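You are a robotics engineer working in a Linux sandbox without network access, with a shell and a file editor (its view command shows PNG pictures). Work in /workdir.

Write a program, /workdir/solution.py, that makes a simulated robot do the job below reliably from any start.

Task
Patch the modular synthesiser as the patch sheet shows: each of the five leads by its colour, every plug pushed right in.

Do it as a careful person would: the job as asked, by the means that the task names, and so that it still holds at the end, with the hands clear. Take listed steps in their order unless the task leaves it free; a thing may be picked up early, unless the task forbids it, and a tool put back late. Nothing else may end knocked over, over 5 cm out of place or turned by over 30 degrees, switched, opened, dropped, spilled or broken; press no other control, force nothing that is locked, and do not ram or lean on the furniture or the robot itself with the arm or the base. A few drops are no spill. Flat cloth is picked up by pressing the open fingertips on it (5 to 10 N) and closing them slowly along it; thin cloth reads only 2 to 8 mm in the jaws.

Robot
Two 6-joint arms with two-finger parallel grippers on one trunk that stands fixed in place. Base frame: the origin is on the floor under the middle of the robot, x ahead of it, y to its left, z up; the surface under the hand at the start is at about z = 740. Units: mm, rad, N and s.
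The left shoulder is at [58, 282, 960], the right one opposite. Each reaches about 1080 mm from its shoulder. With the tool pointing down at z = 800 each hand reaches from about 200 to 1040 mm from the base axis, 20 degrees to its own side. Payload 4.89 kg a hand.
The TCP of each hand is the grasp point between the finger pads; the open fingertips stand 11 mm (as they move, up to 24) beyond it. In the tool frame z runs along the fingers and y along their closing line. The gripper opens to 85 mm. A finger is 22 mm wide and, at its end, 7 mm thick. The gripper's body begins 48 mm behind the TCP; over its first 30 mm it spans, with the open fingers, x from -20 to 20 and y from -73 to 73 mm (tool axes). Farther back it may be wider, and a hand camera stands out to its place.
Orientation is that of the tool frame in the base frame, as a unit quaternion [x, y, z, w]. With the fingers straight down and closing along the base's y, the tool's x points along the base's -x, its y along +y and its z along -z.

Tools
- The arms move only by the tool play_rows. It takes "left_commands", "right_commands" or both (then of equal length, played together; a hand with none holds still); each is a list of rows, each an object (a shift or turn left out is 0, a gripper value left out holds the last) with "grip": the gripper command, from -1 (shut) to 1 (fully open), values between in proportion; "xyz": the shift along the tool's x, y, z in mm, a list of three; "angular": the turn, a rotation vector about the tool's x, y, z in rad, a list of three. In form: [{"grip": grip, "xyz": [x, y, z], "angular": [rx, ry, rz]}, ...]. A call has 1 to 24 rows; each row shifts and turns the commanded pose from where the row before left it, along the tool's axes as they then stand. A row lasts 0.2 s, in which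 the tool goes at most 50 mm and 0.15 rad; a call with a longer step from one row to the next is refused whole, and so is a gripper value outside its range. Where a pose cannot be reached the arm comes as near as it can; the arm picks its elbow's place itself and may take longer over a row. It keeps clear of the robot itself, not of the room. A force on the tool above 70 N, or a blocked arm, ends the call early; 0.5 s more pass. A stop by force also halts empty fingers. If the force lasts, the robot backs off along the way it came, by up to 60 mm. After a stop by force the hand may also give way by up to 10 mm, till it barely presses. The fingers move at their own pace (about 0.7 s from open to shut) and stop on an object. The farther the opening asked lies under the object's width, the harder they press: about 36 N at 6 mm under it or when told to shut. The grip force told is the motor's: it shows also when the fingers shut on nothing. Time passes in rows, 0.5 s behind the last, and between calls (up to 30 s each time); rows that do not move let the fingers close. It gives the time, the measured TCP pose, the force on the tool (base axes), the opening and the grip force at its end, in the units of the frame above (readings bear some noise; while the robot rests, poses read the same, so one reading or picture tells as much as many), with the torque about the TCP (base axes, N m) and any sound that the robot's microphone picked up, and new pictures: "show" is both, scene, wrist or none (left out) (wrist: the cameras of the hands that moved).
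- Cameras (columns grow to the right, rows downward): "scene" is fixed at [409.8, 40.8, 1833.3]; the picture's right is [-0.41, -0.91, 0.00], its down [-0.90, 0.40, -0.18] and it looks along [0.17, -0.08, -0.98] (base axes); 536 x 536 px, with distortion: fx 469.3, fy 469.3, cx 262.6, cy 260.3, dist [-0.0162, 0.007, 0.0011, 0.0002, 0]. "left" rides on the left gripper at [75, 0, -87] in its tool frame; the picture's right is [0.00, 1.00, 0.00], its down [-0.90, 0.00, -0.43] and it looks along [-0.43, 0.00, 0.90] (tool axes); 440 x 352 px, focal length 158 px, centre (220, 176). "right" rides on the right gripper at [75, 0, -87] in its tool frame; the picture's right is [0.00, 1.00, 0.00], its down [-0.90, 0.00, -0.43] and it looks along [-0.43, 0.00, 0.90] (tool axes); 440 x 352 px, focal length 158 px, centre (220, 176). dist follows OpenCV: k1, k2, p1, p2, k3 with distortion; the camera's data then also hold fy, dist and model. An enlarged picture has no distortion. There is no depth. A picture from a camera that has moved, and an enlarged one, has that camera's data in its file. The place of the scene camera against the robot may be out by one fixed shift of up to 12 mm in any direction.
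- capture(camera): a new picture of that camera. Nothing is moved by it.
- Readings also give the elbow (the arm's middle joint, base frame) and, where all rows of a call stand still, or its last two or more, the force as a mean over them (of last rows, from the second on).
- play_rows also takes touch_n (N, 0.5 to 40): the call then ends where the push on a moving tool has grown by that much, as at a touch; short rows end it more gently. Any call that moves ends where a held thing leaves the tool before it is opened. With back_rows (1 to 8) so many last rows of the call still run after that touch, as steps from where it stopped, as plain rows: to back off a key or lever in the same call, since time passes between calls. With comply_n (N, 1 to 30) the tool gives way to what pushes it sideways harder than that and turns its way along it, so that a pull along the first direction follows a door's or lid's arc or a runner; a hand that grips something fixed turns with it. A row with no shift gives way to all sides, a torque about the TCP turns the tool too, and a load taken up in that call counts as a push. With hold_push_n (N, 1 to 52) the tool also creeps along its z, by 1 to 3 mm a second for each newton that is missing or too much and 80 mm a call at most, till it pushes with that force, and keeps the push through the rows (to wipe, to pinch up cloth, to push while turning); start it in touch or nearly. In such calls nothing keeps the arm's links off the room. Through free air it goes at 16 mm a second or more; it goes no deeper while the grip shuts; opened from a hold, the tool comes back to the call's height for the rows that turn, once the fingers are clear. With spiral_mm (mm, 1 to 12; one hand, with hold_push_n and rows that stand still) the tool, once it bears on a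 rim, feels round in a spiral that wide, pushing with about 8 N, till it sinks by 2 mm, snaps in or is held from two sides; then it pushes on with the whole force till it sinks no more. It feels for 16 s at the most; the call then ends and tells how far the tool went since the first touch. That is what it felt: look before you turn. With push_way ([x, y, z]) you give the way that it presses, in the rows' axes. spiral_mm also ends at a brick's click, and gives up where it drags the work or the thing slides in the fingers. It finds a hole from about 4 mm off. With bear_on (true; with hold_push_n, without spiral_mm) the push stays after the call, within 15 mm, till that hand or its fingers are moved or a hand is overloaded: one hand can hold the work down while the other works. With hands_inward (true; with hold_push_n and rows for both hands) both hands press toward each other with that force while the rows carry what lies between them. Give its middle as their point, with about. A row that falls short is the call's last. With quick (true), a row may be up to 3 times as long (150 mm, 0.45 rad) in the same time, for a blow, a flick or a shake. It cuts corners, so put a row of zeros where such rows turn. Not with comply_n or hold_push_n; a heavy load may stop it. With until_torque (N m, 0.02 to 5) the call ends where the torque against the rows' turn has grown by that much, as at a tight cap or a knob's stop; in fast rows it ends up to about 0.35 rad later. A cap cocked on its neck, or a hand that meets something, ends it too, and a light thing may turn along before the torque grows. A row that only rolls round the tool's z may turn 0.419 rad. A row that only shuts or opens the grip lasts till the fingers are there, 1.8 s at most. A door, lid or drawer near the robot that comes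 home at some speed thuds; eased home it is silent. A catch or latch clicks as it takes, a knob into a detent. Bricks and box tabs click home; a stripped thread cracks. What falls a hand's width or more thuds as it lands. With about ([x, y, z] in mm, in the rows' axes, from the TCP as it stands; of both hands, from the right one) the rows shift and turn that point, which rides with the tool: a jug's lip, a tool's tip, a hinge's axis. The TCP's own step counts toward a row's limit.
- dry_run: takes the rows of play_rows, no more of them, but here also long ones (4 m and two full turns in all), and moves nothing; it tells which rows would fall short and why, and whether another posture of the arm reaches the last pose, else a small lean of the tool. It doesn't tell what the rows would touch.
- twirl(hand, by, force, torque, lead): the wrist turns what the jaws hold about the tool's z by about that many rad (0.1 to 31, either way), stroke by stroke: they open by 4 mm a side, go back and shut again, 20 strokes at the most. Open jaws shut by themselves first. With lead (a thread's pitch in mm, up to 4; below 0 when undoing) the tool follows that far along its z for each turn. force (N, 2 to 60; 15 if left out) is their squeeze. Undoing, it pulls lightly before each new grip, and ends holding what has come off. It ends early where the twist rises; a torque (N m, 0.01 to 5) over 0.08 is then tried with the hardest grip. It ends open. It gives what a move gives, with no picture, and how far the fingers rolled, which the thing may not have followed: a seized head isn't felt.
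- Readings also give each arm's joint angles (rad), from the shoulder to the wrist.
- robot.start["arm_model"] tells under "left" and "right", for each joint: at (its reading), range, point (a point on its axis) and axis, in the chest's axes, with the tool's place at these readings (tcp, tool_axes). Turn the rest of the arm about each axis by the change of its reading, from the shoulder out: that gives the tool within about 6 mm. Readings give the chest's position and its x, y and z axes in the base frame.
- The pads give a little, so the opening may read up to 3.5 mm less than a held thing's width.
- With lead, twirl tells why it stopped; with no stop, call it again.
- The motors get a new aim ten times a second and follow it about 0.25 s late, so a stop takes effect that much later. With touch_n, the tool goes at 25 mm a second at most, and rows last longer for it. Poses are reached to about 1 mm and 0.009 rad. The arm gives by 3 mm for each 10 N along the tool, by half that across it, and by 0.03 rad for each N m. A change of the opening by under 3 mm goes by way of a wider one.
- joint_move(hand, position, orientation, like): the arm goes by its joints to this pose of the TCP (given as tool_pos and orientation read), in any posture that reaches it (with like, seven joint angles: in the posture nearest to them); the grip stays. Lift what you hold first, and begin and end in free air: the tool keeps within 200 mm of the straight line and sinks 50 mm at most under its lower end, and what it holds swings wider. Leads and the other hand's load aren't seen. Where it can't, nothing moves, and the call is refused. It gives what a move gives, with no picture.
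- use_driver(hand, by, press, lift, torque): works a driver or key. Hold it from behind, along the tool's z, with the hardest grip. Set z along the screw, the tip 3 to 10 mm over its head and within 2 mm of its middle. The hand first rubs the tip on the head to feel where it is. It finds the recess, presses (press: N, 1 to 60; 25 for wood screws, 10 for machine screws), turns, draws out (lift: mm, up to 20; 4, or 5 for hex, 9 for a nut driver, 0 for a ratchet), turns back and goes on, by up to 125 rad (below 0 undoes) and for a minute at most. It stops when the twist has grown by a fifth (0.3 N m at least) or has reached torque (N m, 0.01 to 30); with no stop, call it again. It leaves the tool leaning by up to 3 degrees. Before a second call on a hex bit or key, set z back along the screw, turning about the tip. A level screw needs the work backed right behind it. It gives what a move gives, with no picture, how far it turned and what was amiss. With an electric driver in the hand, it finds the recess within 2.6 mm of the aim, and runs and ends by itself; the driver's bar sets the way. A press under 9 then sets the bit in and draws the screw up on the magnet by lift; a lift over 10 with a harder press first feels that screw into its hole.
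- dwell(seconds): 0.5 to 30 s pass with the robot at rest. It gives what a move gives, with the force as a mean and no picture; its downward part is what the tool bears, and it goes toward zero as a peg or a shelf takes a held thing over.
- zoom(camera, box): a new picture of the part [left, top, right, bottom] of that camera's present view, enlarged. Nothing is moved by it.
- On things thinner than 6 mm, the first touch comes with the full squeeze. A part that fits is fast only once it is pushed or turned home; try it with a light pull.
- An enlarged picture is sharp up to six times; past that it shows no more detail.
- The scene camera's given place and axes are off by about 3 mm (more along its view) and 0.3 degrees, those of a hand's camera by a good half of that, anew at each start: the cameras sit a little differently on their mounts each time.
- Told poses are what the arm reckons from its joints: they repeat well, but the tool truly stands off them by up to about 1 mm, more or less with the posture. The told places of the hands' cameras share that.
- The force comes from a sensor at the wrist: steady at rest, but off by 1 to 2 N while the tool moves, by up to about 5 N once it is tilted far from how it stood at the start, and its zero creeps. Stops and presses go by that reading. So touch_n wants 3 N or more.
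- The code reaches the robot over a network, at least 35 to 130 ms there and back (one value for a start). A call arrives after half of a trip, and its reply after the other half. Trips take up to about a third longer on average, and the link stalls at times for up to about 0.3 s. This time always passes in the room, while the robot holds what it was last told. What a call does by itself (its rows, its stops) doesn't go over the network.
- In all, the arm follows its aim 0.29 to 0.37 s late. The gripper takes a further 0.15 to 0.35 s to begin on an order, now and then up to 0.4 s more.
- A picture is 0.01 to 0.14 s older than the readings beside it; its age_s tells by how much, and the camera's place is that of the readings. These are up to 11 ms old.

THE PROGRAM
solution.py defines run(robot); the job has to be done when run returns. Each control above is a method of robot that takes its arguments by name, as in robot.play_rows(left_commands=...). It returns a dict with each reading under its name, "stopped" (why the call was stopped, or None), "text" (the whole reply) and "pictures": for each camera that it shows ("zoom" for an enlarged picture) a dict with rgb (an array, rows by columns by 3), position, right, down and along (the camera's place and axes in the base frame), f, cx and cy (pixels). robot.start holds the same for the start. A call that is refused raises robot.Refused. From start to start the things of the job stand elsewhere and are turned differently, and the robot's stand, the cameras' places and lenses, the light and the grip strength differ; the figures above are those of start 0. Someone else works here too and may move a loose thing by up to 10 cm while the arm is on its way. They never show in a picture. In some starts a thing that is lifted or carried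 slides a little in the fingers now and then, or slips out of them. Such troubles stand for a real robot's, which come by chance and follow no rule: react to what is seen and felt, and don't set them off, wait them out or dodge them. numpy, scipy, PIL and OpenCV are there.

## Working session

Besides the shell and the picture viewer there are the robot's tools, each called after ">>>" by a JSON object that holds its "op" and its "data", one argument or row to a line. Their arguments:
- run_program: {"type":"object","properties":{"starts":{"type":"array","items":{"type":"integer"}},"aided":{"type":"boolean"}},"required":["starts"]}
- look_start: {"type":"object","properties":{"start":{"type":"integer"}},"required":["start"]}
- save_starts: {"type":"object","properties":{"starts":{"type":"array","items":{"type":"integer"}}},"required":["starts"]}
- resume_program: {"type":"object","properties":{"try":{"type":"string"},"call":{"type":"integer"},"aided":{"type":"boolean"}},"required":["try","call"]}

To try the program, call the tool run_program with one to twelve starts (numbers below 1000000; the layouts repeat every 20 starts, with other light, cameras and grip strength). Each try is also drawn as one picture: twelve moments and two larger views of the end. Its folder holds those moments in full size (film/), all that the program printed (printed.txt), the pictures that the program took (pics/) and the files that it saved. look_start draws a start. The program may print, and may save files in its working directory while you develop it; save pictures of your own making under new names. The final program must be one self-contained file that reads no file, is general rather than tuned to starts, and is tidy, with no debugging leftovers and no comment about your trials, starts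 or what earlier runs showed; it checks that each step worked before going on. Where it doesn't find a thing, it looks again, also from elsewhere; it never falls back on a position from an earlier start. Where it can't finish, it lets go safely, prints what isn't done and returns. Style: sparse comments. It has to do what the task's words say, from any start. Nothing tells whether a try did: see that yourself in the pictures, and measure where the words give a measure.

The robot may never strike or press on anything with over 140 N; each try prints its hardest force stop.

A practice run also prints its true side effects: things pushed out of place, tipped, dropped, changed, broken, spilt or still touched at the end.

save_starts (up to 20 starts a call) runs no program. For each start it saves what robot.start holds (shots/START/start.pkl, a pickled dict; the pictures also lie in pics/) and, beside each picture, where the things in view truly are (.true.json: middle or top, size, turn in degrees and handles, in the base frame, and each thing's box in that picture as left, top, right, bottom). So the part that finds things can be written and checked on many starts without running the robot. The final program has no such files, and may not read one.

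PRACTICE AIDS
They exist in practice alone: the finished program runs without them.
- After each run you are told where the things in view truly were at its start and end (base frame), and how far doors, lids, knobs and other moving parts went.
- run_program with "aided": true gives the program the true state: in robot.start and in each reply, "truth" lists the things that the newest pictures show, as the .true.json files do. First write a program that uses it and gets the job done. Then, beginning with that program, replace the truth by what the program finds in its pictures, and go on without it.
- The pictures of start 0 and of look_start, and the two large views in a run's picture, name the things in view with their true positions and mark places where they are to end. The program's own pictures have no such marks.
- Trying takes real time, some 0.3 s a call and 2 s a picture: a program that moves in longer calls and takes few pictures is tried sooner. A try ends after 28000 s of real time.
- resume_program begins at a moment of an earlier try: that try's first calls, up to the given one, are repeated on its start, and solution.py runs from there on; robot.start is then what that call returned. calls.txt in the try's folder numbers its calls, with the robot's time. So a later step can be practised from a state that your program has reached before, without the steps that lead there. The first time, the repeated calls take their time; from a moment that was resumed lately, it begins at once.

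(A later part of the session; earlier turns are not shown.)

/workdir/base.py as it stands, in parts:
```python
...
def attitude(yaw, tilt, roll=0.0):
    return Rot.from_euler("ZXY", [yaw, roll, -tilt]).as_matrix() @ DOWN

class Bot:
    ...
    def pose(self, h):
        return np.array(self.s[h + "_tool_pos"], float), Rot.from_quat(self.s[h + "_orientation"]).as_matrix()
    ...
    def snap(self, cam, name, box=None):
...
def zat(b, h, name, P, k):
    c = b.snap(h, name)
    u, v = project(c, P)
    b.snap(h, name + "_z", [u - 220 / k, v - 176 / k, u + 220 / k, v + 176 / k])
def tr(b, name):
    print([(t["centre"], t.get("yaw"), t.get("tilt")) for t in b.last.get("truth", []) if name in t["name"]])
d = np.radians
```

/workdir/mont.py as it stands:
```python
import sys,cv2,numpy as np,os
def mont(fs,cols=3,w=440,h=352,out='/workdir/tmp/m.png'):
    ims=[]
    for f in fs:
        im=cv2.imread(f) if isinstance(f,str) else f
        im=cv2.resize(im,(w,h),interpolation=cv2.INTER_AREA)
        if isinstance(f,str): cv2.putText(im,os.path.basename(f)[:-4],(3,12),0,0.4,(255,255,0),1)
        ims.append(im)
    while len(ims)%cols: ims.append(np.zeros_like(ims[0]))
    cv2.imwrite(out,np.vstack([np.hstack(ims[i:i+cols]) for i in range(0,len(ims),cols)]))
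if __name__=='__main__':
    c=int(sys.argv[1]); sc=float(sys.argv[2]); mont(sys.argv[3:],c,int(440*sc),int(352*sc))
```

View /workdir/tmp/m.png

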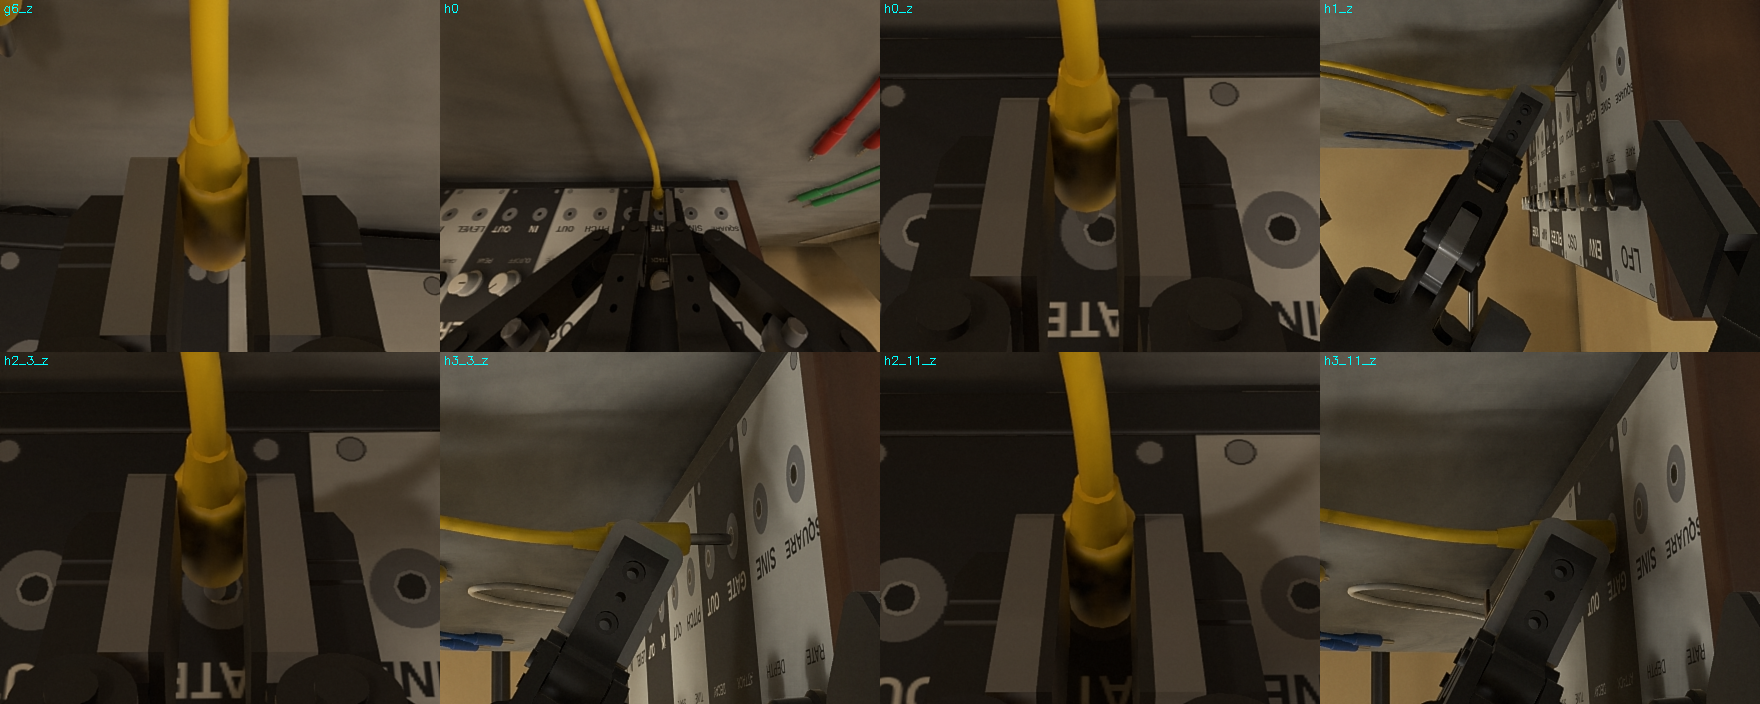

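```bash
cd /workdir; cat >> base.py <<'E'
class Arm:
    def __init__(self, b, h):
        self.b, self.h = b, h
        self.p, self.R = b.pose(h)
    def go(self, p, R=None, step=45, grip=None, settle=0, q=False, **kw):
        b, h = self.b, self.h
        R = self.R if R is None else R
        p = np.array(p, float)
        rows = b.rows(self.p, self.R, p, R, step) + [{"xyz": [0, 0, 0]}] * settle
        if grip is not None: rows[0]["grip"] = grip
        t = time.time()
        for i in range(0, len(rows), 24):
            b.s = b.r.play_rows(**{h + "_commands": rows[i:i + 24]}, **kw)
            if b.s["stopped"]: break
        p2, R2 = b.pose(h)
        self.p, self.R = (p2, R2) if b.s["stopped"] or "hold_push_n" in kw else (p, R)
        if not q: print(h[0], p.round(1), "err", (p2 - p).round(1), np.degrees(Rot.from_matrix(R2 @ R.T).as_rotvec()).round(2), "F", b.s[h + "_force"], "gap", b.s[h+"_finger_gap"], b.s["stopped"] or "", b.s.get("heard", ""), round(time.time()-t,1))
E
cat base.py > solution.py; cat >> solution.py <<'E'
def run(robot):
    b = Bot(robot)
    a = Arm(b, "right")
    yaw = d(5.7)
    u = np.array([np.sin(yaw), -np.cos(yaw), 0]); n = np.array([np.cos(yaw), np.sin(yaw), 0])
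    T = a.p.copy(); A = a.R.copy()
    for i in range(5):
        a.go(a.p + n * 1.0)
    zat(b, "left", "a", T + n * 10 - [0, 0, 22], 6); tr(b, "yellow patch plug"); tr(b, "modular")
    for i in range(12):
        a.go(a.p - n * 2.0)
    a.go(T - n * 22, A, settle=2)
    for name, off in (("b", [0, 0, 2.5]), ("c", [0, 0, -3.5]), ("d", u * 4)):
        print("offset", off)
        a.go(T - n * 22 + off, A, settle=2)
        a.go(T + off, A, step=1, touch_n=6)
        zat(b, "left", name, T + n * 10 - [0, 0, 22], 6)
        a.go(a.p, settle=2, hold_push_n=15, spiral_mm=4, push_way=(a.R.T @ n).tolist())
        print(b.s["text"].split("chest axes")[1])
        zat(b, "left", name + "2", T + n * 10 - [0, 0, 22], 6)
        a.go(a.p - n * 22, step=3)
    a.go(T - n * 60 + [0, 0, 20], A, step=10)
    b.go("left", [560, 450, 1000], attitude(d(-84), d(45)))
    a.go([560, -60, 1000], step=20)
    zat(b, "left", "e", [560, -60, 900], 1.5)
    a.go([560, -60, 1200], step=20, settle=3)
    zat(b, "left", "f", [560, -60, 950], 1.8)
    b.snap("right", "f_r"); tr(b, "yellow")
E
```

```text
(no output)
```

>>> {"op": "resume_program", "data": {
  "try": "005_start0",
  "call": 46,
  "aided": true
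}}

```text
start 0: the program ran to its end; ended at 115 s after 53 calls; force stops 0; side effects: patch yellow a is still touched; picture: runs/006_start0/film.png
truly, at the start (base frame, mm): yellow patch lead middle [543.0, -167.0, 742.0]; yellow patch plug middle [647.0, -121.0, 745.0], turned 104.0 degrees; yellow patch plug middle [657.0, -157.0, 745.0], turned 104.0 degrees; green patch lead middle [644.0, 392.0, 742.0]; green patch plug middle [754.0, 366.0, 745.0], turned 68.0 degrees; green patch plug middle [740.0, 331.0, 745.0], turned 68.0 degrees; blue patch lead middle [594.0, -343.0, 742.0]; blue patch plug middle [704.0, -374.0, 745.0], turned 65.0 degrees; blue patch plug middle [688.0, -408.0, 745.0], turned 65.0 degrees; red patch lead middle [538.0, 253.0, 742.0]; red patch plug middle [641.0, 302.0, 745.0], turned 106.0 degrees; red patch plug middle [651.0, 265.0, 745.0], turned 106.0 degrees; white patch lead middle [740.0, -215.0, 742.0]; white patch plug middle [843.0, -265.0, 745.0], turned 54.0 degrees; white patch plug middle [821.0, -296.0, 745.0], turned 54.0 degrees; modular synthesiser middle [784.0, 34.0, 812.0], turned -84.0 degrees
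truly, at the end (base frame, mm): yellow patch lead middle [493.0, -56.0, 1026.0]; yellow patch plug middle [573.0, -59.0, 1180.0], turned 95.0 degrees; yellow patch plug middle [475.0, -74.0, 830.0], turned -82.0 degrees; green patch lead middle [644.0, 392.0, 742.0]; green patch plug middle [754.0, 366.0, 745.0], turned 68.0 degrees; green patch plug middle [740.0, 331.0, 745.0], turned 68.0 degrees; blue patch lead middle [594.0, -343.0, 742.0]; blue patch plug middle [704.0, -374.0, 745.0], turned 65.0 degrees; blue patch plug middle [688.0, -408.0, 745.0], turned 65.0 degrees; red patch lead middle [538.0, 253.0, 742.0]; red patch plug middle [641.0, 302.0, 745.0], turned 106.0 degrees; red patch plug middle [651.0, 265.0, 745.0], turned 106.0 degrees; white patch lead middle [740.0, -215.0, 742.0]; white patch plug middle [843.0, -265.0, 745.0], turned 54.0 degrees; white patch plug middle [821.0, -296.0, 745.0], turned 54.0 degrees; blue mixer knob middle [590.0, 512.0, 749.0], turned -147.0 degrees
eld from two sides; the commanded pose is now the measured one
r [679.9 130.4 804.2] err [0.8 0.3 0.2] [-0.11 -0.12 -0.03] F [-0.5, 1.0, -1.9] gap 10.0  pop 5.7
offset [0, 0, -3.5]
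r [678.2 129.7 800.5] err [ 0.6 -0.4  0.7] [-0.05 -0.11 -0.25] F [-0.6, 0.4, -2.4] gap 10.0   2.8
r [700.1 131.9 800.5] err [-12.1  -0.9   1.3] [-0.05 -0.11 -0.25] F [-2.0, 0.1, -1.4] gap 10.0 stopped in row 13 (right hand): the force on the tool changed by as much as was asked; the commanded pose now lies on the row's line, as far along as the tool got  7.0
r [688.  131.  801.8] err [14.4  1.7  2. ] [-0.67  3.06 -0.25] F [-2.7, 0.7, -1.3] gap 10.0 stopped in row 3 (right hand): it sank and bears again, or is held from two sides; the commanded pose is now the measured one snap 10.2
: [[1.0, 0.0, 0.0001], [0.0, 1.0, 0.0], [-0.0001, 0.0, 1.0]]
heard: snap
stopped in row 3 (right hand): it sank and bears again, or is held from two sides; the commanded pose is now the measured one
r [680.5 130.5 803.8] err [ 0.4  0.6 -0.4] [ 0.01 -0.11 -0.  ] F [-0.1, 0.1, -1.7] gap 10.0  pop 4.9
offset [ 0.397279   -3.98022228  0.        ]
r [678.6 125.7 804. ] err [-0.5  0.3 -0.5] [ 0.12 -0.22  0.03] F [-0.3, 0.2, -2.0] gap 10.0   2.6
r [700.5 127.9 804. ] err [-12.7  -0.9  -0.8] [ 0.03 -0.11 -0.11] F [-1.2, 0.0, -2.5] gap 10.0 stopped in row 13 (right hand): the force on the tool changed by as much as was asked; the commanded pose now lies on the row's line, as far along as the tool got  6.2
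r [687.8 127.  803.2] err [14.9  5.7  0. ] [0.05 3.56 0.07] F [-2.7, 0.4, -1.8] gap 9.6 stopped in row 3 (right hand): it sank and bears again, or is held from two sides; the commanded pose is now the measured one snap 20.0
: [[1.0, 0.0, 0.0], [0.0, 1.0, 0.0], [0.0, 0.0, 1.0]]
heard: snap
stopped in row 3 (right hand): it sank and bears again, or is held from two sides; the commanded pose is now the measured one
r [680.8 130.5 803.2] err [ 0.1 -0.  -0.5] [ 0.01 -0.14  0.  ] F [-0.3, 0.1, -1.6] gap 9.6  pop 5.2
r [640.4 125.9 824. ] err [ 0.5  0.1 -0.1] [-0.27  0.35  0.05] F [-0.5, 0.5, -1.7] gap 9.6   3.7
left go [ 560.  450. 1000.] err [0.3 0.3 0.2] [ 0.08 -0.13  0.02] F [-1.2, 0.1, 0.2] gap 85.2 None t 107.2 3.3
r [ 560.  -60. 1000.] err [ 0.7 -0.3  0.9] [-0.27  0.35  0.05] F [0.1, 0.4, -2.3] gap 9.6   8.6
r [ 560.  -60. 1200.] err [0.1 0.1 1.3] [-0.27  0.35  0.05] F [-0.9, 0.2, -2.7] gap 9.6   7.3
[([493.0, -56.0, 1026.0], None, None), ([573.0, -59.0, 1180.0], 95.0, 94), ([475.0, -74.0, 830.0], -82.0, 3)]
```

```bash
cd /workdir/runs/006_start0; head -25 printed.txt | cut -c1-150; python3 - <<'E'
import sys; sys.path.insert(0,'/workdir')
from mont import *
mont([cv2.imread(f+'.png')[::-1,::-1] for f in 'a_z b_z b2_z c2_z d2_z e_z f_z f_r'.split()],4)
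E
```

```text
r [701.1 132.  804. ] err [-0.9  0.   0.1] [-0.13  0.36 -0.03] F [-14.4, 1.5, -2.2] gap 10.0   1.6
r [702.1 132.1 804. ] err [-1.9 -0.1  0.1] [-0.13  0.36 -0.03] F [-14.2, 1.4, -2.3] gap 10.0   1.6
r [703.1 132.2 804. ] err [-2.9 -0.2  0.1] [-0.13  0.36 -0.03] F [-17.1, 1.5, -0.6] gap 10.0   2.0
r [704.1 132.3 804. ] err [-3.7 -0.2  0.1] [-0.25  0.6  -0.06] F [-21.4, -0.2, -1.8] gap 10.0   2.0
r [705.1 132.4 804. ] err [-4.5 -0.2  0. ] [-0.18  0.72  0.08] F [-23.8, 0.2, -0.3] gap 10.0   2.0
[([715.0, 134.0, 782.0], 96.0, 89), ([644.0, -104.0, 745.0], 27.0, 90)]
[([784.0, 34.0, 812.0], -84.0, 0)]
r [703.1 132.2 804. ] err [-1.8  0.1 -0.3] [-0.14  0.5  -0.03] F [-17.1, 1.3, -2.5] gap 10.0   2.0
r [701.1 132.  804. ] err [ 0.1  0.3 -0.5] [-0.01  0.25 -0.  ] F [-9.9, 3.0, -3.0] gap 10.0   2.0
r [699.1 131.8 804. ] err [ 2.   0.4 -0.6] [0.11 0.01 0.03] F [-5.6, 5.2, -3.8] gap 10.0   1.8
r [697.1 131.6 804. ] err [ 3.9  0.5 -0.6] [ 0.23 -0.21  0.06] F [0.0, 6.5, -4.2] gap 10.0   1.8
r [695.1 131.4 804. ] err [ 5.7  0.5 -0.2] [ 0.26 -0.68  0.05] F [5.6, 7.3, -4.6] gap 10.0   2.0
r [693.1 131.2 804. ] err [7.2 0.5 0. ] [ 0.18 -0.8  -0.09] F [7.8, 6.8, -3.8] gap 10.0   2.4
r [691.1 131.  804. ] err [6.9 0.4 0. ] [ 0.18 -0.83 -0.08] F [8.6, 6.3, -4.3] gap 10.0   2.3
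r [689.2 130.8 804. ] err [4.8 0.1 0.2] [ 0.17 -0.69 -0.09] F [2.9, 4.8, -2.2] gap 10.0   2.2
r [687.2 130.6 804. ] err [ 4.2 -0.   0.4] [ 0.17 -0.58 -0.08] F [0.9, 4.1, -2.7] gap 10.0   2.3
r [685.2 130.4 804. ] err [ 3.9 -0.   0.6] [ 0.05 -0.47 -0.11] F [0.1, 4.1, -2.5] gap 10.0  pop 2.2
r [683.2 130.2 804. ] err [ 4.2 -1.4  0.4] [-0.14 -0.48 -0.28] F [-0.5, 1.1, -1.8] gap 10.0   2.0
r [681.2 130.  804. ] err [ 3.9 -1.1  0.6] [-0.14 -0.48 -0.28] F [-0.5, 0.4, -1.7] gap 10.0   2.4
r [678.2 129.7 804. ] err [ 4.5 -1.2  0.3] [-0.14 -0.48 -0.28] F [0.7, 0.6, -1.8] gap 10.0   2.5
offset [0, 0, 2.5]
r [678.2 129.7 806.5] err [ 3.8 -0.8  0.5] [-0.14 -0.48 -0.28] F [-0.5, 0.6, -1.8] gap 10.0   2.4
r [700.1 131.9 806.5] err [-13.2  -2.7   0.6] [-0.15 -0.34 -0.29] F [-1.8, -0.4, -2.5] gap 10.0 stopped in row 8 (right hand): the force on the tool c
r [686.9 129.2 807.1] err [14.9  3.4 -2.9] [0.1  2.59 0.07] F [-3.5, 1.0, -2.2] gap 10.0 stopped in row 3 (right hand): it sank and bears again, or is
: [[1.0, 0.0, 0.0001], [0.0, 1.0, 0.0], [-0.0001, 0.0, 1.0]]
```

View /workdir/tmp/m.png

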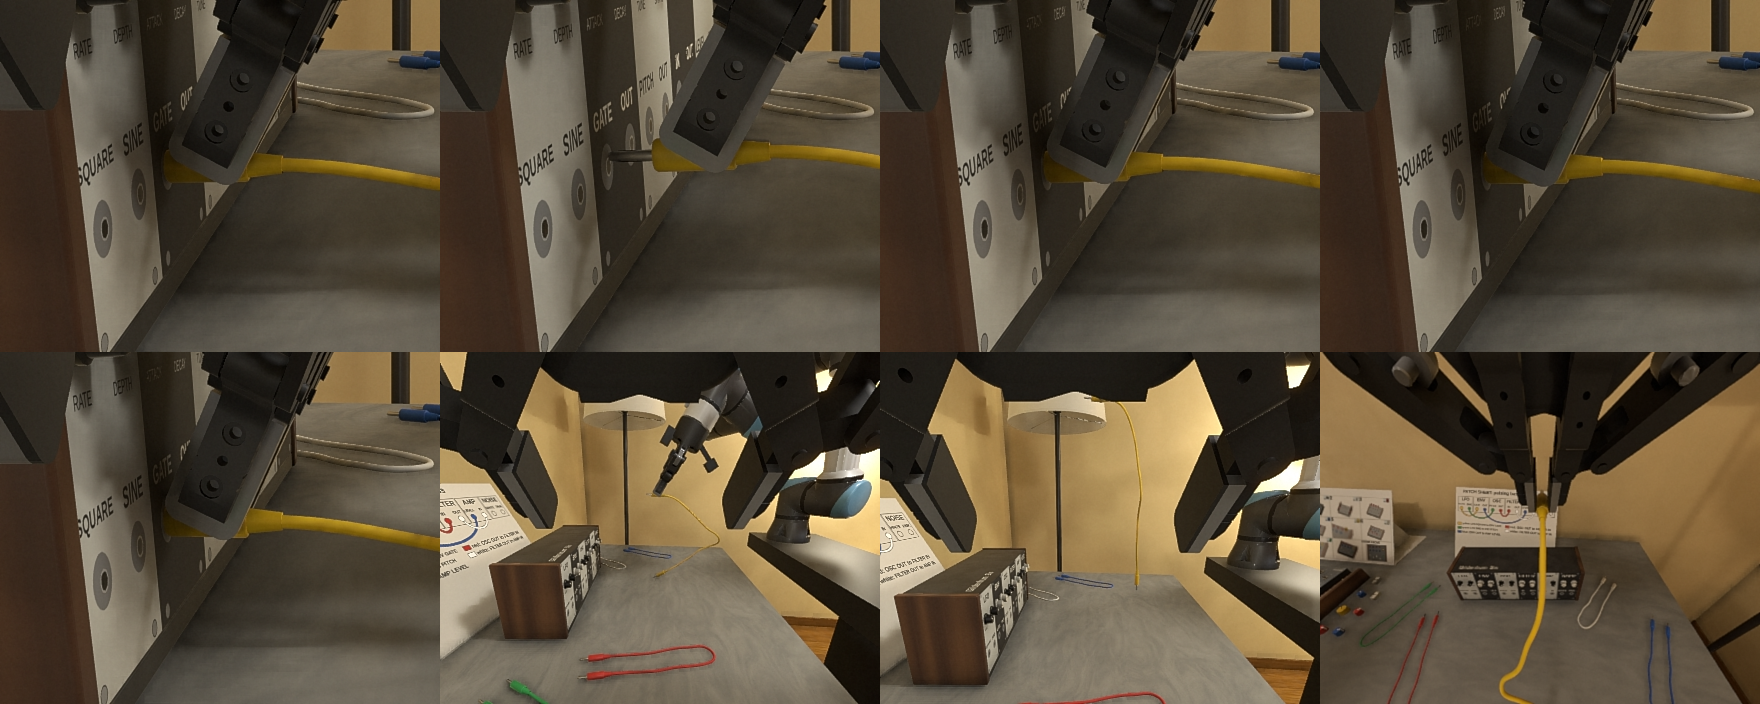

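```bash
cd /workdir
cat > tmp/room.py <<'E'
import pickle,numpy as np,cv2
def project(c, P):
    d = np.asarray(P, float) - c["position"]
    z = d @ c["along"]; x=(d @ c["right"]) / z; y=(d @ c["down"]) / z
    k=c.get('dist',[0]*5); r=x*x+y*y; s=1+k[0]*r+k[1]*r*r
    return np.stack([c["cx"] + c["f"] * x*s, c["cy"] + c["f"] * y*s], -1)
ims=[]
for s in (0,6,11,12):
    c=pickle.load(open(f'shots/{s}/start.pkl','rb'))['pictures']['scene']
    Y,X=np.meshgrid(np.arange(900,-900,-3),np.arange(1200,0,-3))
    uv=project(c,np.stack([X,Y,0*X+740],-1)).astype(np.float32)
    im=np.ascontiguousarray(cv2.remap(c['rgb'],uv[...,0],uv[...,1],1)[:,:,::-1])
    for x in range(200,1200,200): cv2.line(im,(0,(1200-x)//3),(600,(1200-x)//3),(0,120,120)); cv2.putText(im,str(x),(0,(1200-x)//3),0,.35,(0,255,255))
    for y in range(-800,900,200): cv2.line(im,((900-y)//3,0),((900-y)//3,400),(0,120,120)); cv2.putText(im,str(y),((900-y)//3,395),0,.35,(0,255,255))
    ims.append(im)
cv2.imwrite('tmp/m.png',np.vstack([np.hstack(ims[:2]),np.hstack(ims[2:])]))
def ray(s,u,v):
    c=pickle.load(open(f'shots/{s}/start.pkl','rb'))['pictures']['scene']
    return c['position'],c['along']+c['right']*(u-c['cx'])/c['f']+c['down']*(v-c['cy'])/c['f']
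(p,a),(q,b)=ray(1,297,100),ray(12,470,237)
t=np.linalg.solve(np.array([a[:2],-b[:2]]).T,(q-p)[:2]);print('lamp',p+a*t[0])
p,a=ray(1,510,338);print('wall',p-a*p[2]/a[2])
E
python3 tmp/room.py
```

```text
lamp [ 784.77372279 -760.7772902   806.21031665]
wall [  73.67785413 -952.41143825    0.        ]
```

View /workdir/tmp/m.png

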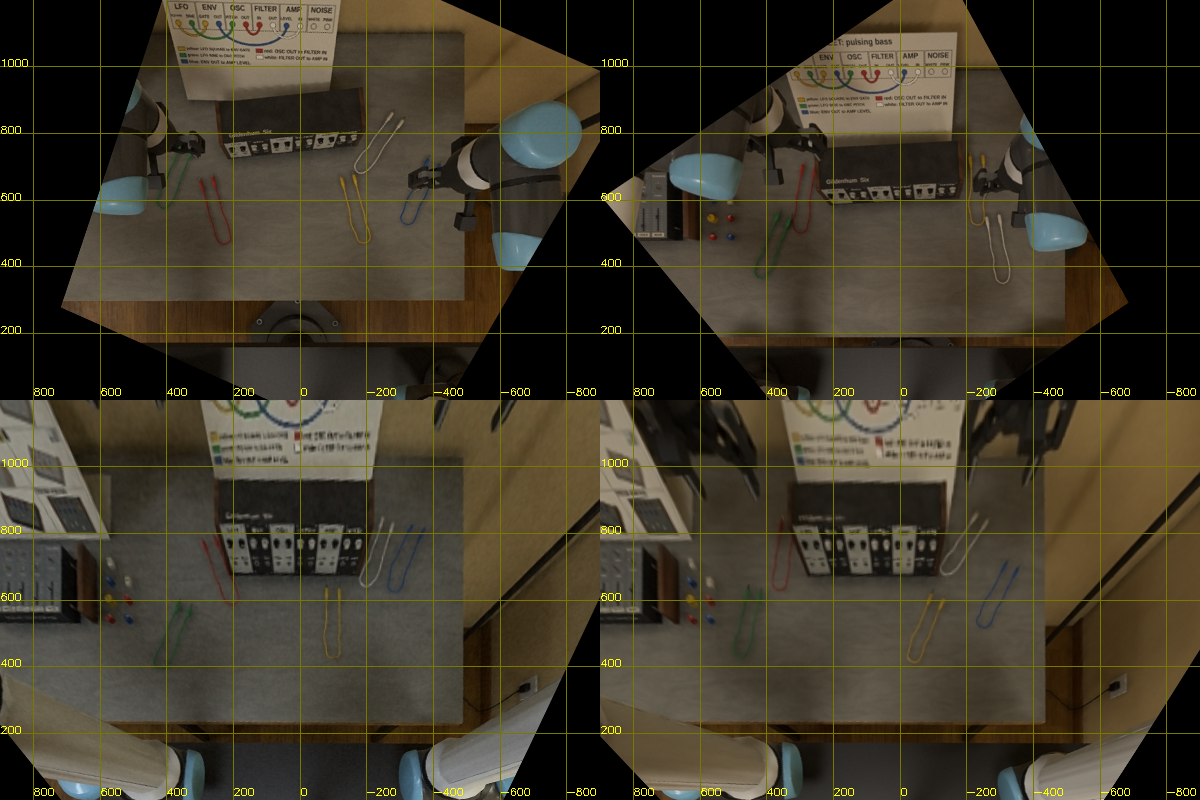

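```bash
cd /workdir; mkdir -p src; cat > src/a_core.py <<'E'
"""Patch the modular synthesiser as its patch sheet shows."""

import cv2
import numpy as np
from scipy import ndimage
from scipy.optimize import least_squares, minimize
from scipy.spatial.transform import Rotation

DEG = np.pi / 180
UP = np.array([0.0, 0.0, 1.0])
DESK = 740.0
COLOURS = ("yellow", "green", "blue", "red", "white")

# Synthesiser and sheet. Their frames stand on the desk: x into the face, y to the left.
MODULE = 61.0
JACK_HEIGHT = 42.0
JACKS = np.array([[0, (5.5 - k) * MODULE / 2, JACK_HEIGHT] for k in range(12)])
SHEET_WIDTH, SHEET_LENGTH, SHEET_LEAN = 420.0, 297.0, 28 * DEG

# Plug. Its frame lies where the pin meets the body, x along the pin.
PIN, BODY, BOOT = 14.0, 24.0, 10.0
BODY_RADIUS, CABLE_RADIUS = 5.0, 2.2

# The hand leans back over the cable, which keeps it off the knobs.
LEAN = 30 * DEG


class Trouble(Exception):
    """A step did not work."""


# ---------------------------------------------------------------- geometry

class Frame:
    def __init__(self, origin, axes):
        self.origin = np.array(origin, float)
        self.axes = np.array(axes, float)

    @classmethod
    def level(cls, x, y, z, yaw, pitch=0.0):
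        return cls([x, y, z], Rotation.from_euler("ZY", [yaw, -pitch]).as_matrix())

    @property
    def yaw(self):
        return np.arctan2(-self.axes[0, 1], self.axes[1, 1])

    def out(self, points):
        return np.asarray(points) @ self.axes.T + self.origin

    def into(self, points):
        return (np.asarray(points) - self.origin) @ self.axes

    def shifted(self, shift):
        return Frame(self.origin + shift, self.axes)

    def inverse(self):
        return Frame(-self.origin @ self.axes, self.axes.T)

    def __matmul__(self, other):
        return Frame(self.out(other.origin), self.axes @ other.axes)


def tool_at(position, yaw, lean=LEAN):
    return Frame(position, Frame.level(0, 0, 0, yaw, lean).axes @ np.diag([-1.0, 1.0, -1.0]))


def heading(yaw):
    return np.array([np.cos(yaw), np.sin(yaw), 0.0])


def wrap(angle):
    return (angle + np.pi) % (2 * np.pi) - np.pi


def grid(*axes):
    return np.stack(np.meshgrid(*axes, indexing="ij"), -1).astype(float)


class Picture:
    def __init__(self, data, correction):
        self.rgb = np.asarray(data["rgb"], np.float32)
        self.told = Frame(data["position"], np.array([data["right"], data["down"], data["along"]]).T)
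        self.eye = self.told @ correction
        self.f = data["f"]
        self.centre = np.array([data["cx"], data["cy"]])

    def project(self, points):
        local = self.eye.into(points)
        return self.centre + self.f * local[..., :2] / np.maximum(local[..., 2:], 1.0)

    def sample(self, points, image=None):
        """Values at the given points of the room; NaN outside the picture."""
        image = self.rgb if image is None else image
        pixels = self.project(points).reshape(-1, 2) - 0.5
        count = len(pixels)
        table = np.pad(pixels, ((0, -count % 1024), (0, 0))).reshape(-1, 1024, 2)
        values = cv2.remap(image, np.clip(table, -9, 9999).astype(np.float32), None,
                           cv2.INTER_LINEAR, borderValue=(np.nan,) * 3)
        return values.reshape(-1, *image.shape[2:])[:count].reshape(np.shape(points)[:-1] + image.shape[2:])
E
cat > src/b_arm.py <<'E'


# ---------------------------------------------------------------- arms

class Arm:
    def __init__(self, robot, name):
        self.robot = robot
        self.name = name
        self.side = 1 if name == "left" else -1
        self.reply = robot.start
        self.aim = self.pose
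        self.heard = ""
        self.correction = Frame(np.zeros(3), np.eye(3))
        self.lens = Picture(robot.start["pictures"][name], self.correction)
        self.mount = self.pose.inverse() @ self.lens.told

    def read(self, what):
        return self.reply[f"{self.name}_{what}"]

    @property
    def pose(self):
        return Frame(self.read("tool_pos"), Rotation.from_quat(self.read("orientation")).as_matrix())

    @property
    def gap(self):
        return self.read("finger_gap")

    @property
    def force(self):
        return np.array(self.read("force"), float)

    def play(self, rows, **options):
        """Plays the rows; tells whether all of them ran."""
        for first in range(0, len(rows), 24):
            self.reply = self.robot.play_rows(**{f"{self.name}_commands": rows[first:first + 24]}, **options)
            self.heard += f" {self.reply.get('heard', '')}"
            trace(self, rows[first:first + 24], options)  #D
            if self.reply["stopped"]:
                return False
        return True

    def wrist_yaw(self, tool):
        """The tool's yaw, counted on the turn that lies within the wrist's range."""
        x, y = tool.origin[:2] - [60, 420 * self.side] - 140 * tool.axes[:2, 2]
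        middle = np.arctan2(y, x) + self.side * np.arcsin(min(135 / np.hypot(x, y), 1))
        return middle + wrap(tool.yaw - middle), middle

    def rows_to(self, goals, step):
        rows, here = [], self.aim
        for goal in goals:
            swing = self.wrist_yaw(goal)[0] - self.wrist_yaw(here)[0]
            swung = Rotation.from_rotvec(swing * UP).as_matrix() @ here.axes
            rest = Rotation.from_matrix(swung.T @ goal.axes).as_rotvec()
            start, shift = here, goal.origin - here.origin
            count = int(max(np.linalg.norm(shift) / step, (abs(swing) + np.linalg.norm(rest)) / 0.145)) + 1
            for part in np.arange(1, count + 1) / count:
                axes = (Rotation.from_rotvec(part * swing * UP).as_matrix() @ start.axes
                        @ Rotation.from_rotvec(part * rest).as_matrix())
                there = Frame(start.origin + part * shift, axes)
                change = here.inverse() @ there
                rows.append({"xyz": change.origin.tolist(),
                             "angular": Rotation.from_matrix(change.axes).as_rotvec().tolist()})
                here = there
        return rows

    def feel(self, *goals, step=48.0, settle=0, gap=None, **options):
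        """Moves through the goals; tells whether it got there without a stop."""
        rows = self.rows_to(goals, step) + [{"xyz": [0.0, 0.0, 0.0]} for _ in range(settle)]
        if gap is not None:
            rows[0]["grip"] = gap / 42.5 - 1
        arrived = self.play(rows, **options)
        self.aim = goals[-1] if arrived and goals else self.pose if not arrived else self.aim
        return arrived

    def move(self, *goals, **options):
        if not self.feel(*goals, **options):
            raise Trouble(f"the {self.name} arm was stopped: {self.reply['stopped']}")

    def set_gap(self, gap):
        if not self.play([{"grip": gap / 42.5 - 1}]):
            self.aim = self.pose

    def pixel_of(self, points):
        local = (self.pose @ self.mount @ self.correction).into(points)
        return self.lens.centre + self.lens.f * local[..., :2] / np.maximum(local[..., 2:], 1.0)

    def enlarge(self, pixel, times):
        half = self.lens.centre / times
        middle = np.clip(pixel, half, 2 * self.lens.centre - half)
        box = np.r_[middle - half, middle + half].tolist()
        return Picture(self.robot.zoom(camera=self.name, box=box)["pictures"]["zoom"], self.correction)

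    def look_at(self, point, times):
        return self.enlarge(self.pixel_of(point), times)

    def park(self):
        self.move(tool_at([330, 660 * self.side, DESK + 380], 20 * DEG * self.side, 0))
E
cat > src/c_panel.py <<'E'


# ---------------------------------------------------------------- panel and sheet

def panel_pattern():
    """Points of the front and whether they are light (1) or dark (-1)."""
    points, shades = [], []
    for module in range(6):
        shade = -1 if module % 2 else 1
        middle = (2.5 - module) * MODULE
        spots = [(0, y, z, shade) for y in (-27, -14, 0, 14, 27) for z in (26, 71)]
        spots += [(0, y, z, shade) for y in (-27, 27) for z in (42, 116)]
        spots += [(0, y, z, shade) for y in (-10, 10) for z in (17, 138)]
        spots += [(x, y, z, -1) for y in (-10, 10) for x, z in ((0, 8), (6, 143))]
        points += [(x, middle + y, z) for x, y, z, _ in spots]
        shades += [spot[3] for spot in spots]
    return np.array(points, float), np.array(shades, float)


def on_sheet(across, down):
    """A place on the sheet, in mm from its top left corner, in the sheet's frame."""
    rise = SHEET_LENGTH - np.asarray(down, float)
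    return np.stack(np.broadcast_arrays(rise * np.sin(SHEET_LEAN), SHEET_WIDTH / 2 - across,
                                        rise * np.cos(SHEET_LEAN)), -1)


def pattern_match(picture, image, pattern, places):
    points, shades = pattern
    cos, sin = np.cos(places[:, 2:]), np.sin(places[:, 2:])
    x = places[:, :1] + cos * points[:, 0] - sin * points[:, 1]
    y = places[:, 1:2] + sin * points[:, 0] + cos * points[:, 1]
    values = picture.sample(np.stack([x, y, DESK + points[:, 2] + 0 * x], -1), image)
    values = np.nan_to_num(values, nan=float(np.median(image)))
    values -= values.mean(1, keepdims=True)
    shades = (shades - shades.mean()) / shades.std()
    return (values * shades).mean(1) / np.sqrt(values.var(1) + 0.01)


def find_pattern(picture, image, pattern, xs, ys, yaws):
    """The frame on the desk where the pattern fits best, and how well it does."""
    rough = cv2.GaussianBlur(image, (0, 0), 1.5)
    places = grid(yaws, xs, ys)[..., [1, 2, 0]].reshape(len(yaws), -1, 3)
    scores = np.array([pattern_match(picture, rough, pattern, some) for some in places])
    best = places.reshape(-1, 3)[scores.argmax()]
    steps = np.arange(-4, 5)
    for size in (3.0, 1.0, 0.4):
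        places = best + grid(steps, steps, steps * 0.3 * DEG).reshape(-1, 3) * size
        scores = pattern_match(picture, rough, pattern, places)
        best = places[scores.argmax()]
    return Frame.level(best[0], best[1], DESK, best[2]), scores.max()


def lightness(picture):
    return np.log(picture.rgb.mean(2) + 8)


def find_holes(picture, panel, jacks, reach):
    """Where the holes of these jacks show, as points of the panel's plane."""
    scale, margin = 4, 7
    offsets = np.arange(-(reach + margin) * scale, (reach + margin) * scale + 1) / scale
    near = np.arange(-margin * scale, margin * scale + 1) / scale
    radius = np.hypot(*np.meshgrid(near, near))
    template = np.clip((radius - 1.7) / 1.0, 0, 1).astype(np.float32)
    ring = (radius < 6).astype(np.float32)
    image = lightness(picture)
    found = {}
    for jack in jacks:
        patch = picture.sample(panel.out(JACKS[jack] + grid([0], offsets, offsets)[0]), image)
        if np.isnan(patch).any():
            continue
        match = np.nan_to_num(cv2.matchTemplate(patch, template, cv2.TM_CCOEFF_NORMED, mask=ring), posinf=0)
        row, column = np.unravel_index(match.argmax(), match.shape)
        if match.max() < 0.75 or not (0 < row < len(match) - 1 and 0 < column < len(match) - 1):
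            continue
        peak = [row + parabola_top(match[row - 1:row + 2, column]),
                column + parabola_top(match[row, column - 1:column + 2])]
        found[jack] = panel.out(JACKS[jack] + np.r_[0, np.array(peak) / scale - reach])
    return found


def parabola_top(three):
    return (three[2] - three[0]) / max(2 * (2 * three[1] - three[0] - three[2]), 1e-9)


def fit_panel(views, panel, correction, free_camera):
    """The panel's frame, and the camera's error, that best explain the holes seen."""
    def unpack(v):
        moved = Frame.level(*(panel.origin + v[:3]), panel.yaw + v[3] * DEG)
        return moved, correction @ Frame(v[4:7], Rotation.from_rotvec(v[7:] * DEG).as_matrix())

    def errors(v):
        moved, corrected = unpack(v)
        parts = [v[2:3] / 3, v[4:] / np.repeat([2.0, 0.3], 3) * (1 if free_camera else 100)]
        for picture, holes in views:
            seen = picture.eye.into(np.array(list(holes.values())))
            due = (picture.told @ corrected).into(moved.out(JACKS[list(holes)]))
            parts.append((due[:, :2] - seen[:, :2] * due[:, 2:] / seen[:, 2:]).ravel() / 0.4)
        return np.concatenate(parts)

    result = least_squares(errors, np.zeros(10), loss="soft_l1")
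    log("fit_panel", result.x.round(2), "rms", (0.4 * result.fun[7:].std()).round(2), [len(h) for _, h in views])  #D
    return unpack(result.x)
E
cat > src/z_dev.py <<'E'


import pickle as _pk, time as _tm  #D
_state = {"n": 0, "truth": None, "t0": _tm.time(), "t": 0}  #D
np.set_printoptions(suppress=True, linewidth=200)  #D
def log(*a):  #D
    with open("log.txt", "a") as f: print(f"[{_state.get('calls', 0)} {_state['t']:.0f}s/{_tm.time() - _state['t0']:.0f}]", *a, file=f)  #D
def trace(arm, rows, options):  #D
    _state["t"] = arm.reply["time_s"]  #D
    log("  .", arm.name[0], len(rows), arm.pose.origin, round(arm.pose.yaw / DEG), "F", arm.force, "gap", arm.gap, {k: v for k, v in options.items() if k != "push_way"} or "", arm.reply.get("heard", ""), (arm.reply["stopped"] or "")[:90])  #D
def keep(name, image=None, **data):  #D
    _state["n"] += 1  #D
    base = f"k{_state['n']:03d}_{name}"  #D
    def plain(v):  #D
        if isinstance(v, Picture): return {"rgb": v.rgb.astype(np.uint8), "position": v.eye.origin, "right": v.eye.axes[:, 0], "down": v.eye.axes[:, 1], "along": v.eye.axes[:, 2], "f": v.f, "cx": v.centre[0], "cy": v.centre[1]}  #D
        if isinstance(v, Frame): return ("frame", v.origin, v.axes)  #D
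        if isinstance(v, (list, tuple)): return [plain(x) for x in v]  #D
        return v  #D
    _pk.dump({**{k: plain(v) for k, v in data.items()}, "truth": _state["truth"]}, open(base + ".pkl", "wb"))  #D
    if image is not None: cv2.imwrite(base + ".jpg", np.nan_to_num(image)[::-1, ::-1, ::-1].clip(0, 255).astype(np.uint8))  #D
    log("keep", base)  #D
class _Spy:  #D
    def __init__(self, robot): self._r = robot; self.start = robot.start; _state["truth"] = robot.start.get("truth")  #D
    def __getattr__(self, name):  #D
        def call(**kw):  #D
            _state["calls"] = _state.get("calls", 0) + 1  #D
            r = getattr(self._r, name)(**kw)  #D
            if r.get("truth"): _state["truth"] = r["truth"]  #D
            return r  #D
        return call  #D
def truth_of(name):  #D
    return [(t["centre"], t.get("yaw", 90) - 90, t.get("tilt")) for t in _state["truth"] or [] if name in t["name"]]  #D
_run = run  #D
def run(robot): _run(_Spy(robot))  #D
E
cat > src/y_job.py <<'E'


def run(robot):
    arms = [Arm(robot, "right"), Arm(robot, "left")]
    arms[1].park()
    arm = arms[0]
    arm.move(tool_at([450, 40, DESK + 330], 0), settle=1)
    picture = arm.look_at([660, 40, DESK + 70], 1.3)
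    keep("wide", picture.rgb, picture=picture)
    panel, score = find_pattern(picture, lightness(picture), panel_pattern(), np.arange(480, 860, 10), np.arange(-240, 340, 8), np.arange(-24, 25, 4) * DEG)
    log("panel", panel.out([50, 0, 0]).round(1), round(panel.yaw / DEG, 1), score, truth_of("modular"))
    for arm in arms:
        views = []
        for i, (y, yaw, lean, back, up) in enumerate([(0, 0, 45, 70, 170), (60, -35, 30, 70, 130), (0, 0, 12, 70, 150), (-60, 35, 30, 70, 130), (0, 0, 55, 60, 115)]):
            target = panel.out([0, y, JACK_HEIGHT])
            yaw = panel.yaw + yaw * DEG
            arm.move(tool_at(panel.out([0, y, up]) - heading(yaw) * back * 1.3, yaw, lean * DEG), settle=2)
            picture = arm.look_at(target, 2 if i == 0 else 2.5)
            keep("cal", picture.rgb, picture=picture, panel=panel)
            views.append((picture, find_holes(picture, panel, range(12), 10 if i == 0 else 6)))
            if i == 0:
                panel, _ = fit_panel(views, panel, arm.correction, False)
        panel, arm.correction = fit_panel(views, panel, arm.correction, True)
        log("panel", panel.out([50, 0, 0]).round(1), round(panel.yaw / DEG, 2))
        if arm.side < 0:
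            arm.move(tool_at(panel.out([-30, 0, 400]), panel.yaw, 38 * DEG), settle=1)
            picture = arm.look_at(panel.out([240, 0, 190]), 1.5)
            keep("sheet", picture.rgb, picture=picture, panel=panel)
            picture = arm.look_at(panel.out([240, 0, 190]), 2.4)
            keep("sheetz", picture.rgb, picture=picture, panel=panel)
        arm.move(tool_at(panel.out([-35, 290 * arm.side, 480]), panel.yaw, 0), settle=1)
        pics = [arm.enlarge([220 + du, v], 4) for du in (-54, 54) for v in (44, 120, 196)]
        keep("map", pics=pics, panel=panel, tool=arm.pose, wide=arm.enlarge([220, 176], 1))
        arm.park()
E
cat > build.sh <<'E'
#!/bin/bash
cd /workdir
if [ "$1" = final ]; then cat $(ls src/*.py | grep -v z_dev) | grep -v '#D$' > solution.py; else cat src/*.py > solution.py; fi
python3 -c "import ast;ast.parse(open('solution.py').read())"; wc -l solution.py; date
E
chmod +x build.sh; ./build.sh
```

```text
366 solution.py
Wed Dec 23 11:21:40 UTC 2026
```

>>> {"op": "run_program", "data": {
  "starts": [3,10],
  "aided": true
}}

```text
start 3: the program ran to its end; ended at 46 s after 44 calls; force stops 0; side effects: none; picture: runs/007_start3/film.png
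truly, at the start (base frame, mm): yellow patch lead middle [615.0, -141.0, 742.0]; yellow patch plug middle [714.0, -133.0, 745.0], turned 109.0 degrees; yellow patch plug middle [727.0, -169.0, 745.0], turned 109.0 degrees; green patch lead middle [520.0, 536.0, 742.0]; green patch plug middle [627.0, 496.0, 745.0], turned 60.0 degrees; green patch plug middle [608.0, 463.0, 745.0], turned 60.0 degrees; blue patch lead middle [539.0, -216.0, 745.0]; blue patch plug middle [645.0, -261.0, 745.0], turned 58.0 degrees; blue patch plug middle [621.0, -292.0, 745.0], turned 56.0 degrees; red patch lead middle [507.0, 407.0, 742.0]; red patch plug middle [611.0, 362.0, 745.0], turned 76.0 degrees; white patch lead middle [554.0, -241.0, 743.0]; white patch plug middle [637.0, -162.0, 746.0], turned 122.0 degrees; white patch plug middle [659.0, -196.0, 745.0], turned 124.0 degrees; modular synthesiser middle [632.0, 129.0, 812.0], turned -80.0 degrees
truly, at the end (base frame, mm): yellow patch lead middle [615.0, -141.0, 742.0]; yellow patch plug middle [714.0, -133.0, 745.0], turned 109.0 degrees; yellow patch plug middle [727.0, -169.0, 745.0], turned 109.0 degrees; green patch lead middle [520.0, 536.0, 742.0]; green patch plug middle [627.0, 496.0, 745.0], turned 60.0 degrees; green patch plug middle [608.0, 463.0, 745.0], turned 60.0 degrees; blue patch lead middle [539.0, -216.0, 745.0]; blue patch plug middle [645.0, -261.0, 745.0], turned 58.0 degrees; blue patch plug middle [621.0, -292.0, 745.0], turned 56.0 degrees; red patch lead middle [507.0, 407.0, 742.0]; red patch plug middle [611.0, 362.0, 745.0], turned 76.0 degrees; white patch lead middle [554.0, -241.0, 743.0]; white patch plug middle [637.0, -162.0, 746.0], turned 122.0 degrees; white patch plug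 middle [659.0, -196.0, 745.0], turned 124.0 degrees; red mixer knob middle [490.0, 665.0, 749.0], turned -156.0 degrees; blue mixer knob middle [490.0, 612.0, 749.0], turned -147.0 degrees

start 10: the program ran to its end; ended at 49 s after 44 calls; force stops 0; side effects: none; picture: runs/007_start10/film.png
truly, at the start (base frame, mm): yellow patch lead middle [520.0, -251.0, 744.0]; yellow patch plug middle [634.0, -243.0, 745.0], turned 86.0 degrees; yellow patch plug middle [631.0, -264.0, 745.0], turned 91.0 degrees; green patch lead middle [619.0, 332.0, 742.0]; green patch plug middle [732.0, 320.0, 745.0], turned 74.0 degrees; green patch plug middle [722.0, 284.0, 745.0], turned 74.0 degrees; blue patch lead middle [625.0, -323.0, 742.0]; blue patch plug middle [733.0, -352.0, 745.0], turned 66.0 degrees; blue patch plug middle [722.0, -386.0, 745.0], turned 66.0 degrees; red patch lead middle [536.0, 239.0, 742.0]; red patch plug middle [649.0, 252.0, 745.0], turned 87.0 degrees; red patch plug middle [647.0, 214.0, 745.0], turned 87.0 degrees; white patch lead middle [603.0, -267.0, 744.0]; white patch plug middle [716.0, -267.0, 745.0], turned 84.0 degrees; white patch plug middle [715.0, -280.0, 745.0], turned 90.0 degrees; modular synthesiser middle [644.0, -18.0, 812.0], turned -84.0 degrees
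truly, at the end (base frame, mm): yellow patch lead middle [520.0, -251.0, 744.0]; yellow patch plug middle [634.0, -243.0, 745.0], turned 86.0 degrees; yellow patch plug middle [631.0, -264.0, 745.0], turned 91.0 degrees; green patch lead middle [619.0, 332.0, 742.0]; green patch plug middle [732.0, 320.0, 745.0], turned 74.0 degrees; green patch plug middle [722.0, 284.0, 745.0], turned 74.0 degrees; blue patch lead middle [625.0, -323.0, 742.0]; blue patch plug middle [733.0, -352.0, 745.0], turned 66.0 degrees; blue patch plug middle [722.0, -386.0, 745.0], turned 66.0 degrees; red patch lead middle [536.0, 239.0, 742.0]; red patch plug middle [649.0, 252.0, 745.0], turned 87.0 degrees; red patch plug middle [647.0, 214.0, 745.0], turned 87.0 degrees; white patch lead middle [603.0, -267.0, 744.0]; white patch plug middle [716.0, -267.0, 745.0], turned 84.0 degrees; white patch plug middle [715.0, -280.0, 745.0], turned 90.0 degrees; red mixer knob middle [490.0, 515.0, 749.0], turned -156.0 degrees
```

```bash
cd /workdir; for r in runs/007*; do grep -v -e keep -e '  \. ' $r/log.txt; tail -1 $r/log.txt; ls -l --time-style=full-iso $r/log.txt; done; grep '  \. ' runs/007_start3/log.txt | cut -c1-150 | head -4; ls runs/007_start3/pics | head -12 | tr '\n' ' '; python3 mont.py 4 0.8 runs/007_start3/k00[1-8]*.jpg
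```

```text
[3 6s/8] panel [647.7 -16.7 740. ] 6.1 0.9067836220228225 [([644.0, -18.0, 812.0], -174.0, 0)]
[5 8s/12] fit_panel [-1.65  0.05  0.96 -0.2   0.   -0.    0.    0.    0.    0.  ] rms 0.04 [10]
[13 19s/27] fit_panel [-1.15 -0.73 -0.89 -0.21 -0.38 -1.78 -0.87 -0.1  -0.09  0.08] rms 0.12 [10, 7, 8, 7, 6]
[13 19s/27] panel [645.  -17.7 740.1] 5.67
[27 31s/47] fit_panel [-0.54 -0.21  0.83 -0.06 -0.   -0.    0.    0.   -0.   -0.  ] rms 0.03 [10]
[35 42s/62] fit_panel [-0.58 -0.54  0.14  0.07 -0.07 -0.58 -0.53 -0.06 -0.05 -0.07] rms 0.11 [10, 7, 8, 7, 6]
[35 42s/62] panel [643.8 -18.5 741. ] 5.69
[44 49s/73]   . l 10 [ 329.3  659.2 1118.4] 20 F [0.8 0.1 0.1] gap 85.2   
-rw-r--r-- 1 agent agent 2253 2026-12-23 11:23:32.544219282 +0000 runs/007_start10/log.txt
[3 4s/6] panel [632.7 127.6 740. ] 9.9 0.9344964642229123 [([632.0, 129.0, 812.0], -170.0, 0)]
[5 6s/9] fit_panel [-0.51 -0.55  0.   -0.02 -0.   -0.    0.    0.   -0.   -0.  ] rms 0.07 [10]
[13 17s/25] fit_panel [ 1.15  1.94  0.45 -0.07  2.43  0.49  1.19 -0.08 -0.18  0.  ] rms 0.14 [10, 7, 6, 7, 6]
[13 17s/25] panel [633.3 128.9 740.5] 9.83
[27 29s/44] fit_panel [ 2.35  3.92 -0.63  0.12  0.    0.   -0.   -0.   -0.   -0.  ] rms 0.11 [10]
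[35 39s/59] fit_panel [-3.23 -1.65  1.33  0.11  0.35  0.01 -3.73 -0.03 -0.26 -0.12] rms 0.09 [10, 7, 8, 7, 6]
[35 39s/59] panel [632.4 131.4 741.2] 10.06
[44 46s/68]   . l 7 [ 330.5  659.4 1119.2] 20 F [ 0.4  0.  -0.4] gap 85.3   
-rw-r--r-- 1 agent agent 2250 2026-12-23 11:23:28.100219095 +0000 runs/007_start3/log.txt
[1 2s/3]   . l 8 [ 329.8  659.3 1120.2] 20 F [0.3 0.8 0.7] gap 85.3   
[2 4s/5]   . r 6 [ 449.8   40.3 1069.9] 0 F [-0.6  0.4 -0.6] gap 85.3   
[4 6s/8]   . r 6 [493.5 103.1 910. ] 10 F [-0.2  1.5 -0.9] gap 85.3   
[6 9s/12]   . r 9 [490.1 216.  870.5] -25 F [-1.1  1.  -0.9] gap 85.3   
000_left.json 000_left.png 000_right.json 000_right.png 000_scene.json 000_scene.png 003_zoom.json 003_zoom.png 006_zoom.json 006_zoom.png 008_zoom.json 008_zoom.png 
```

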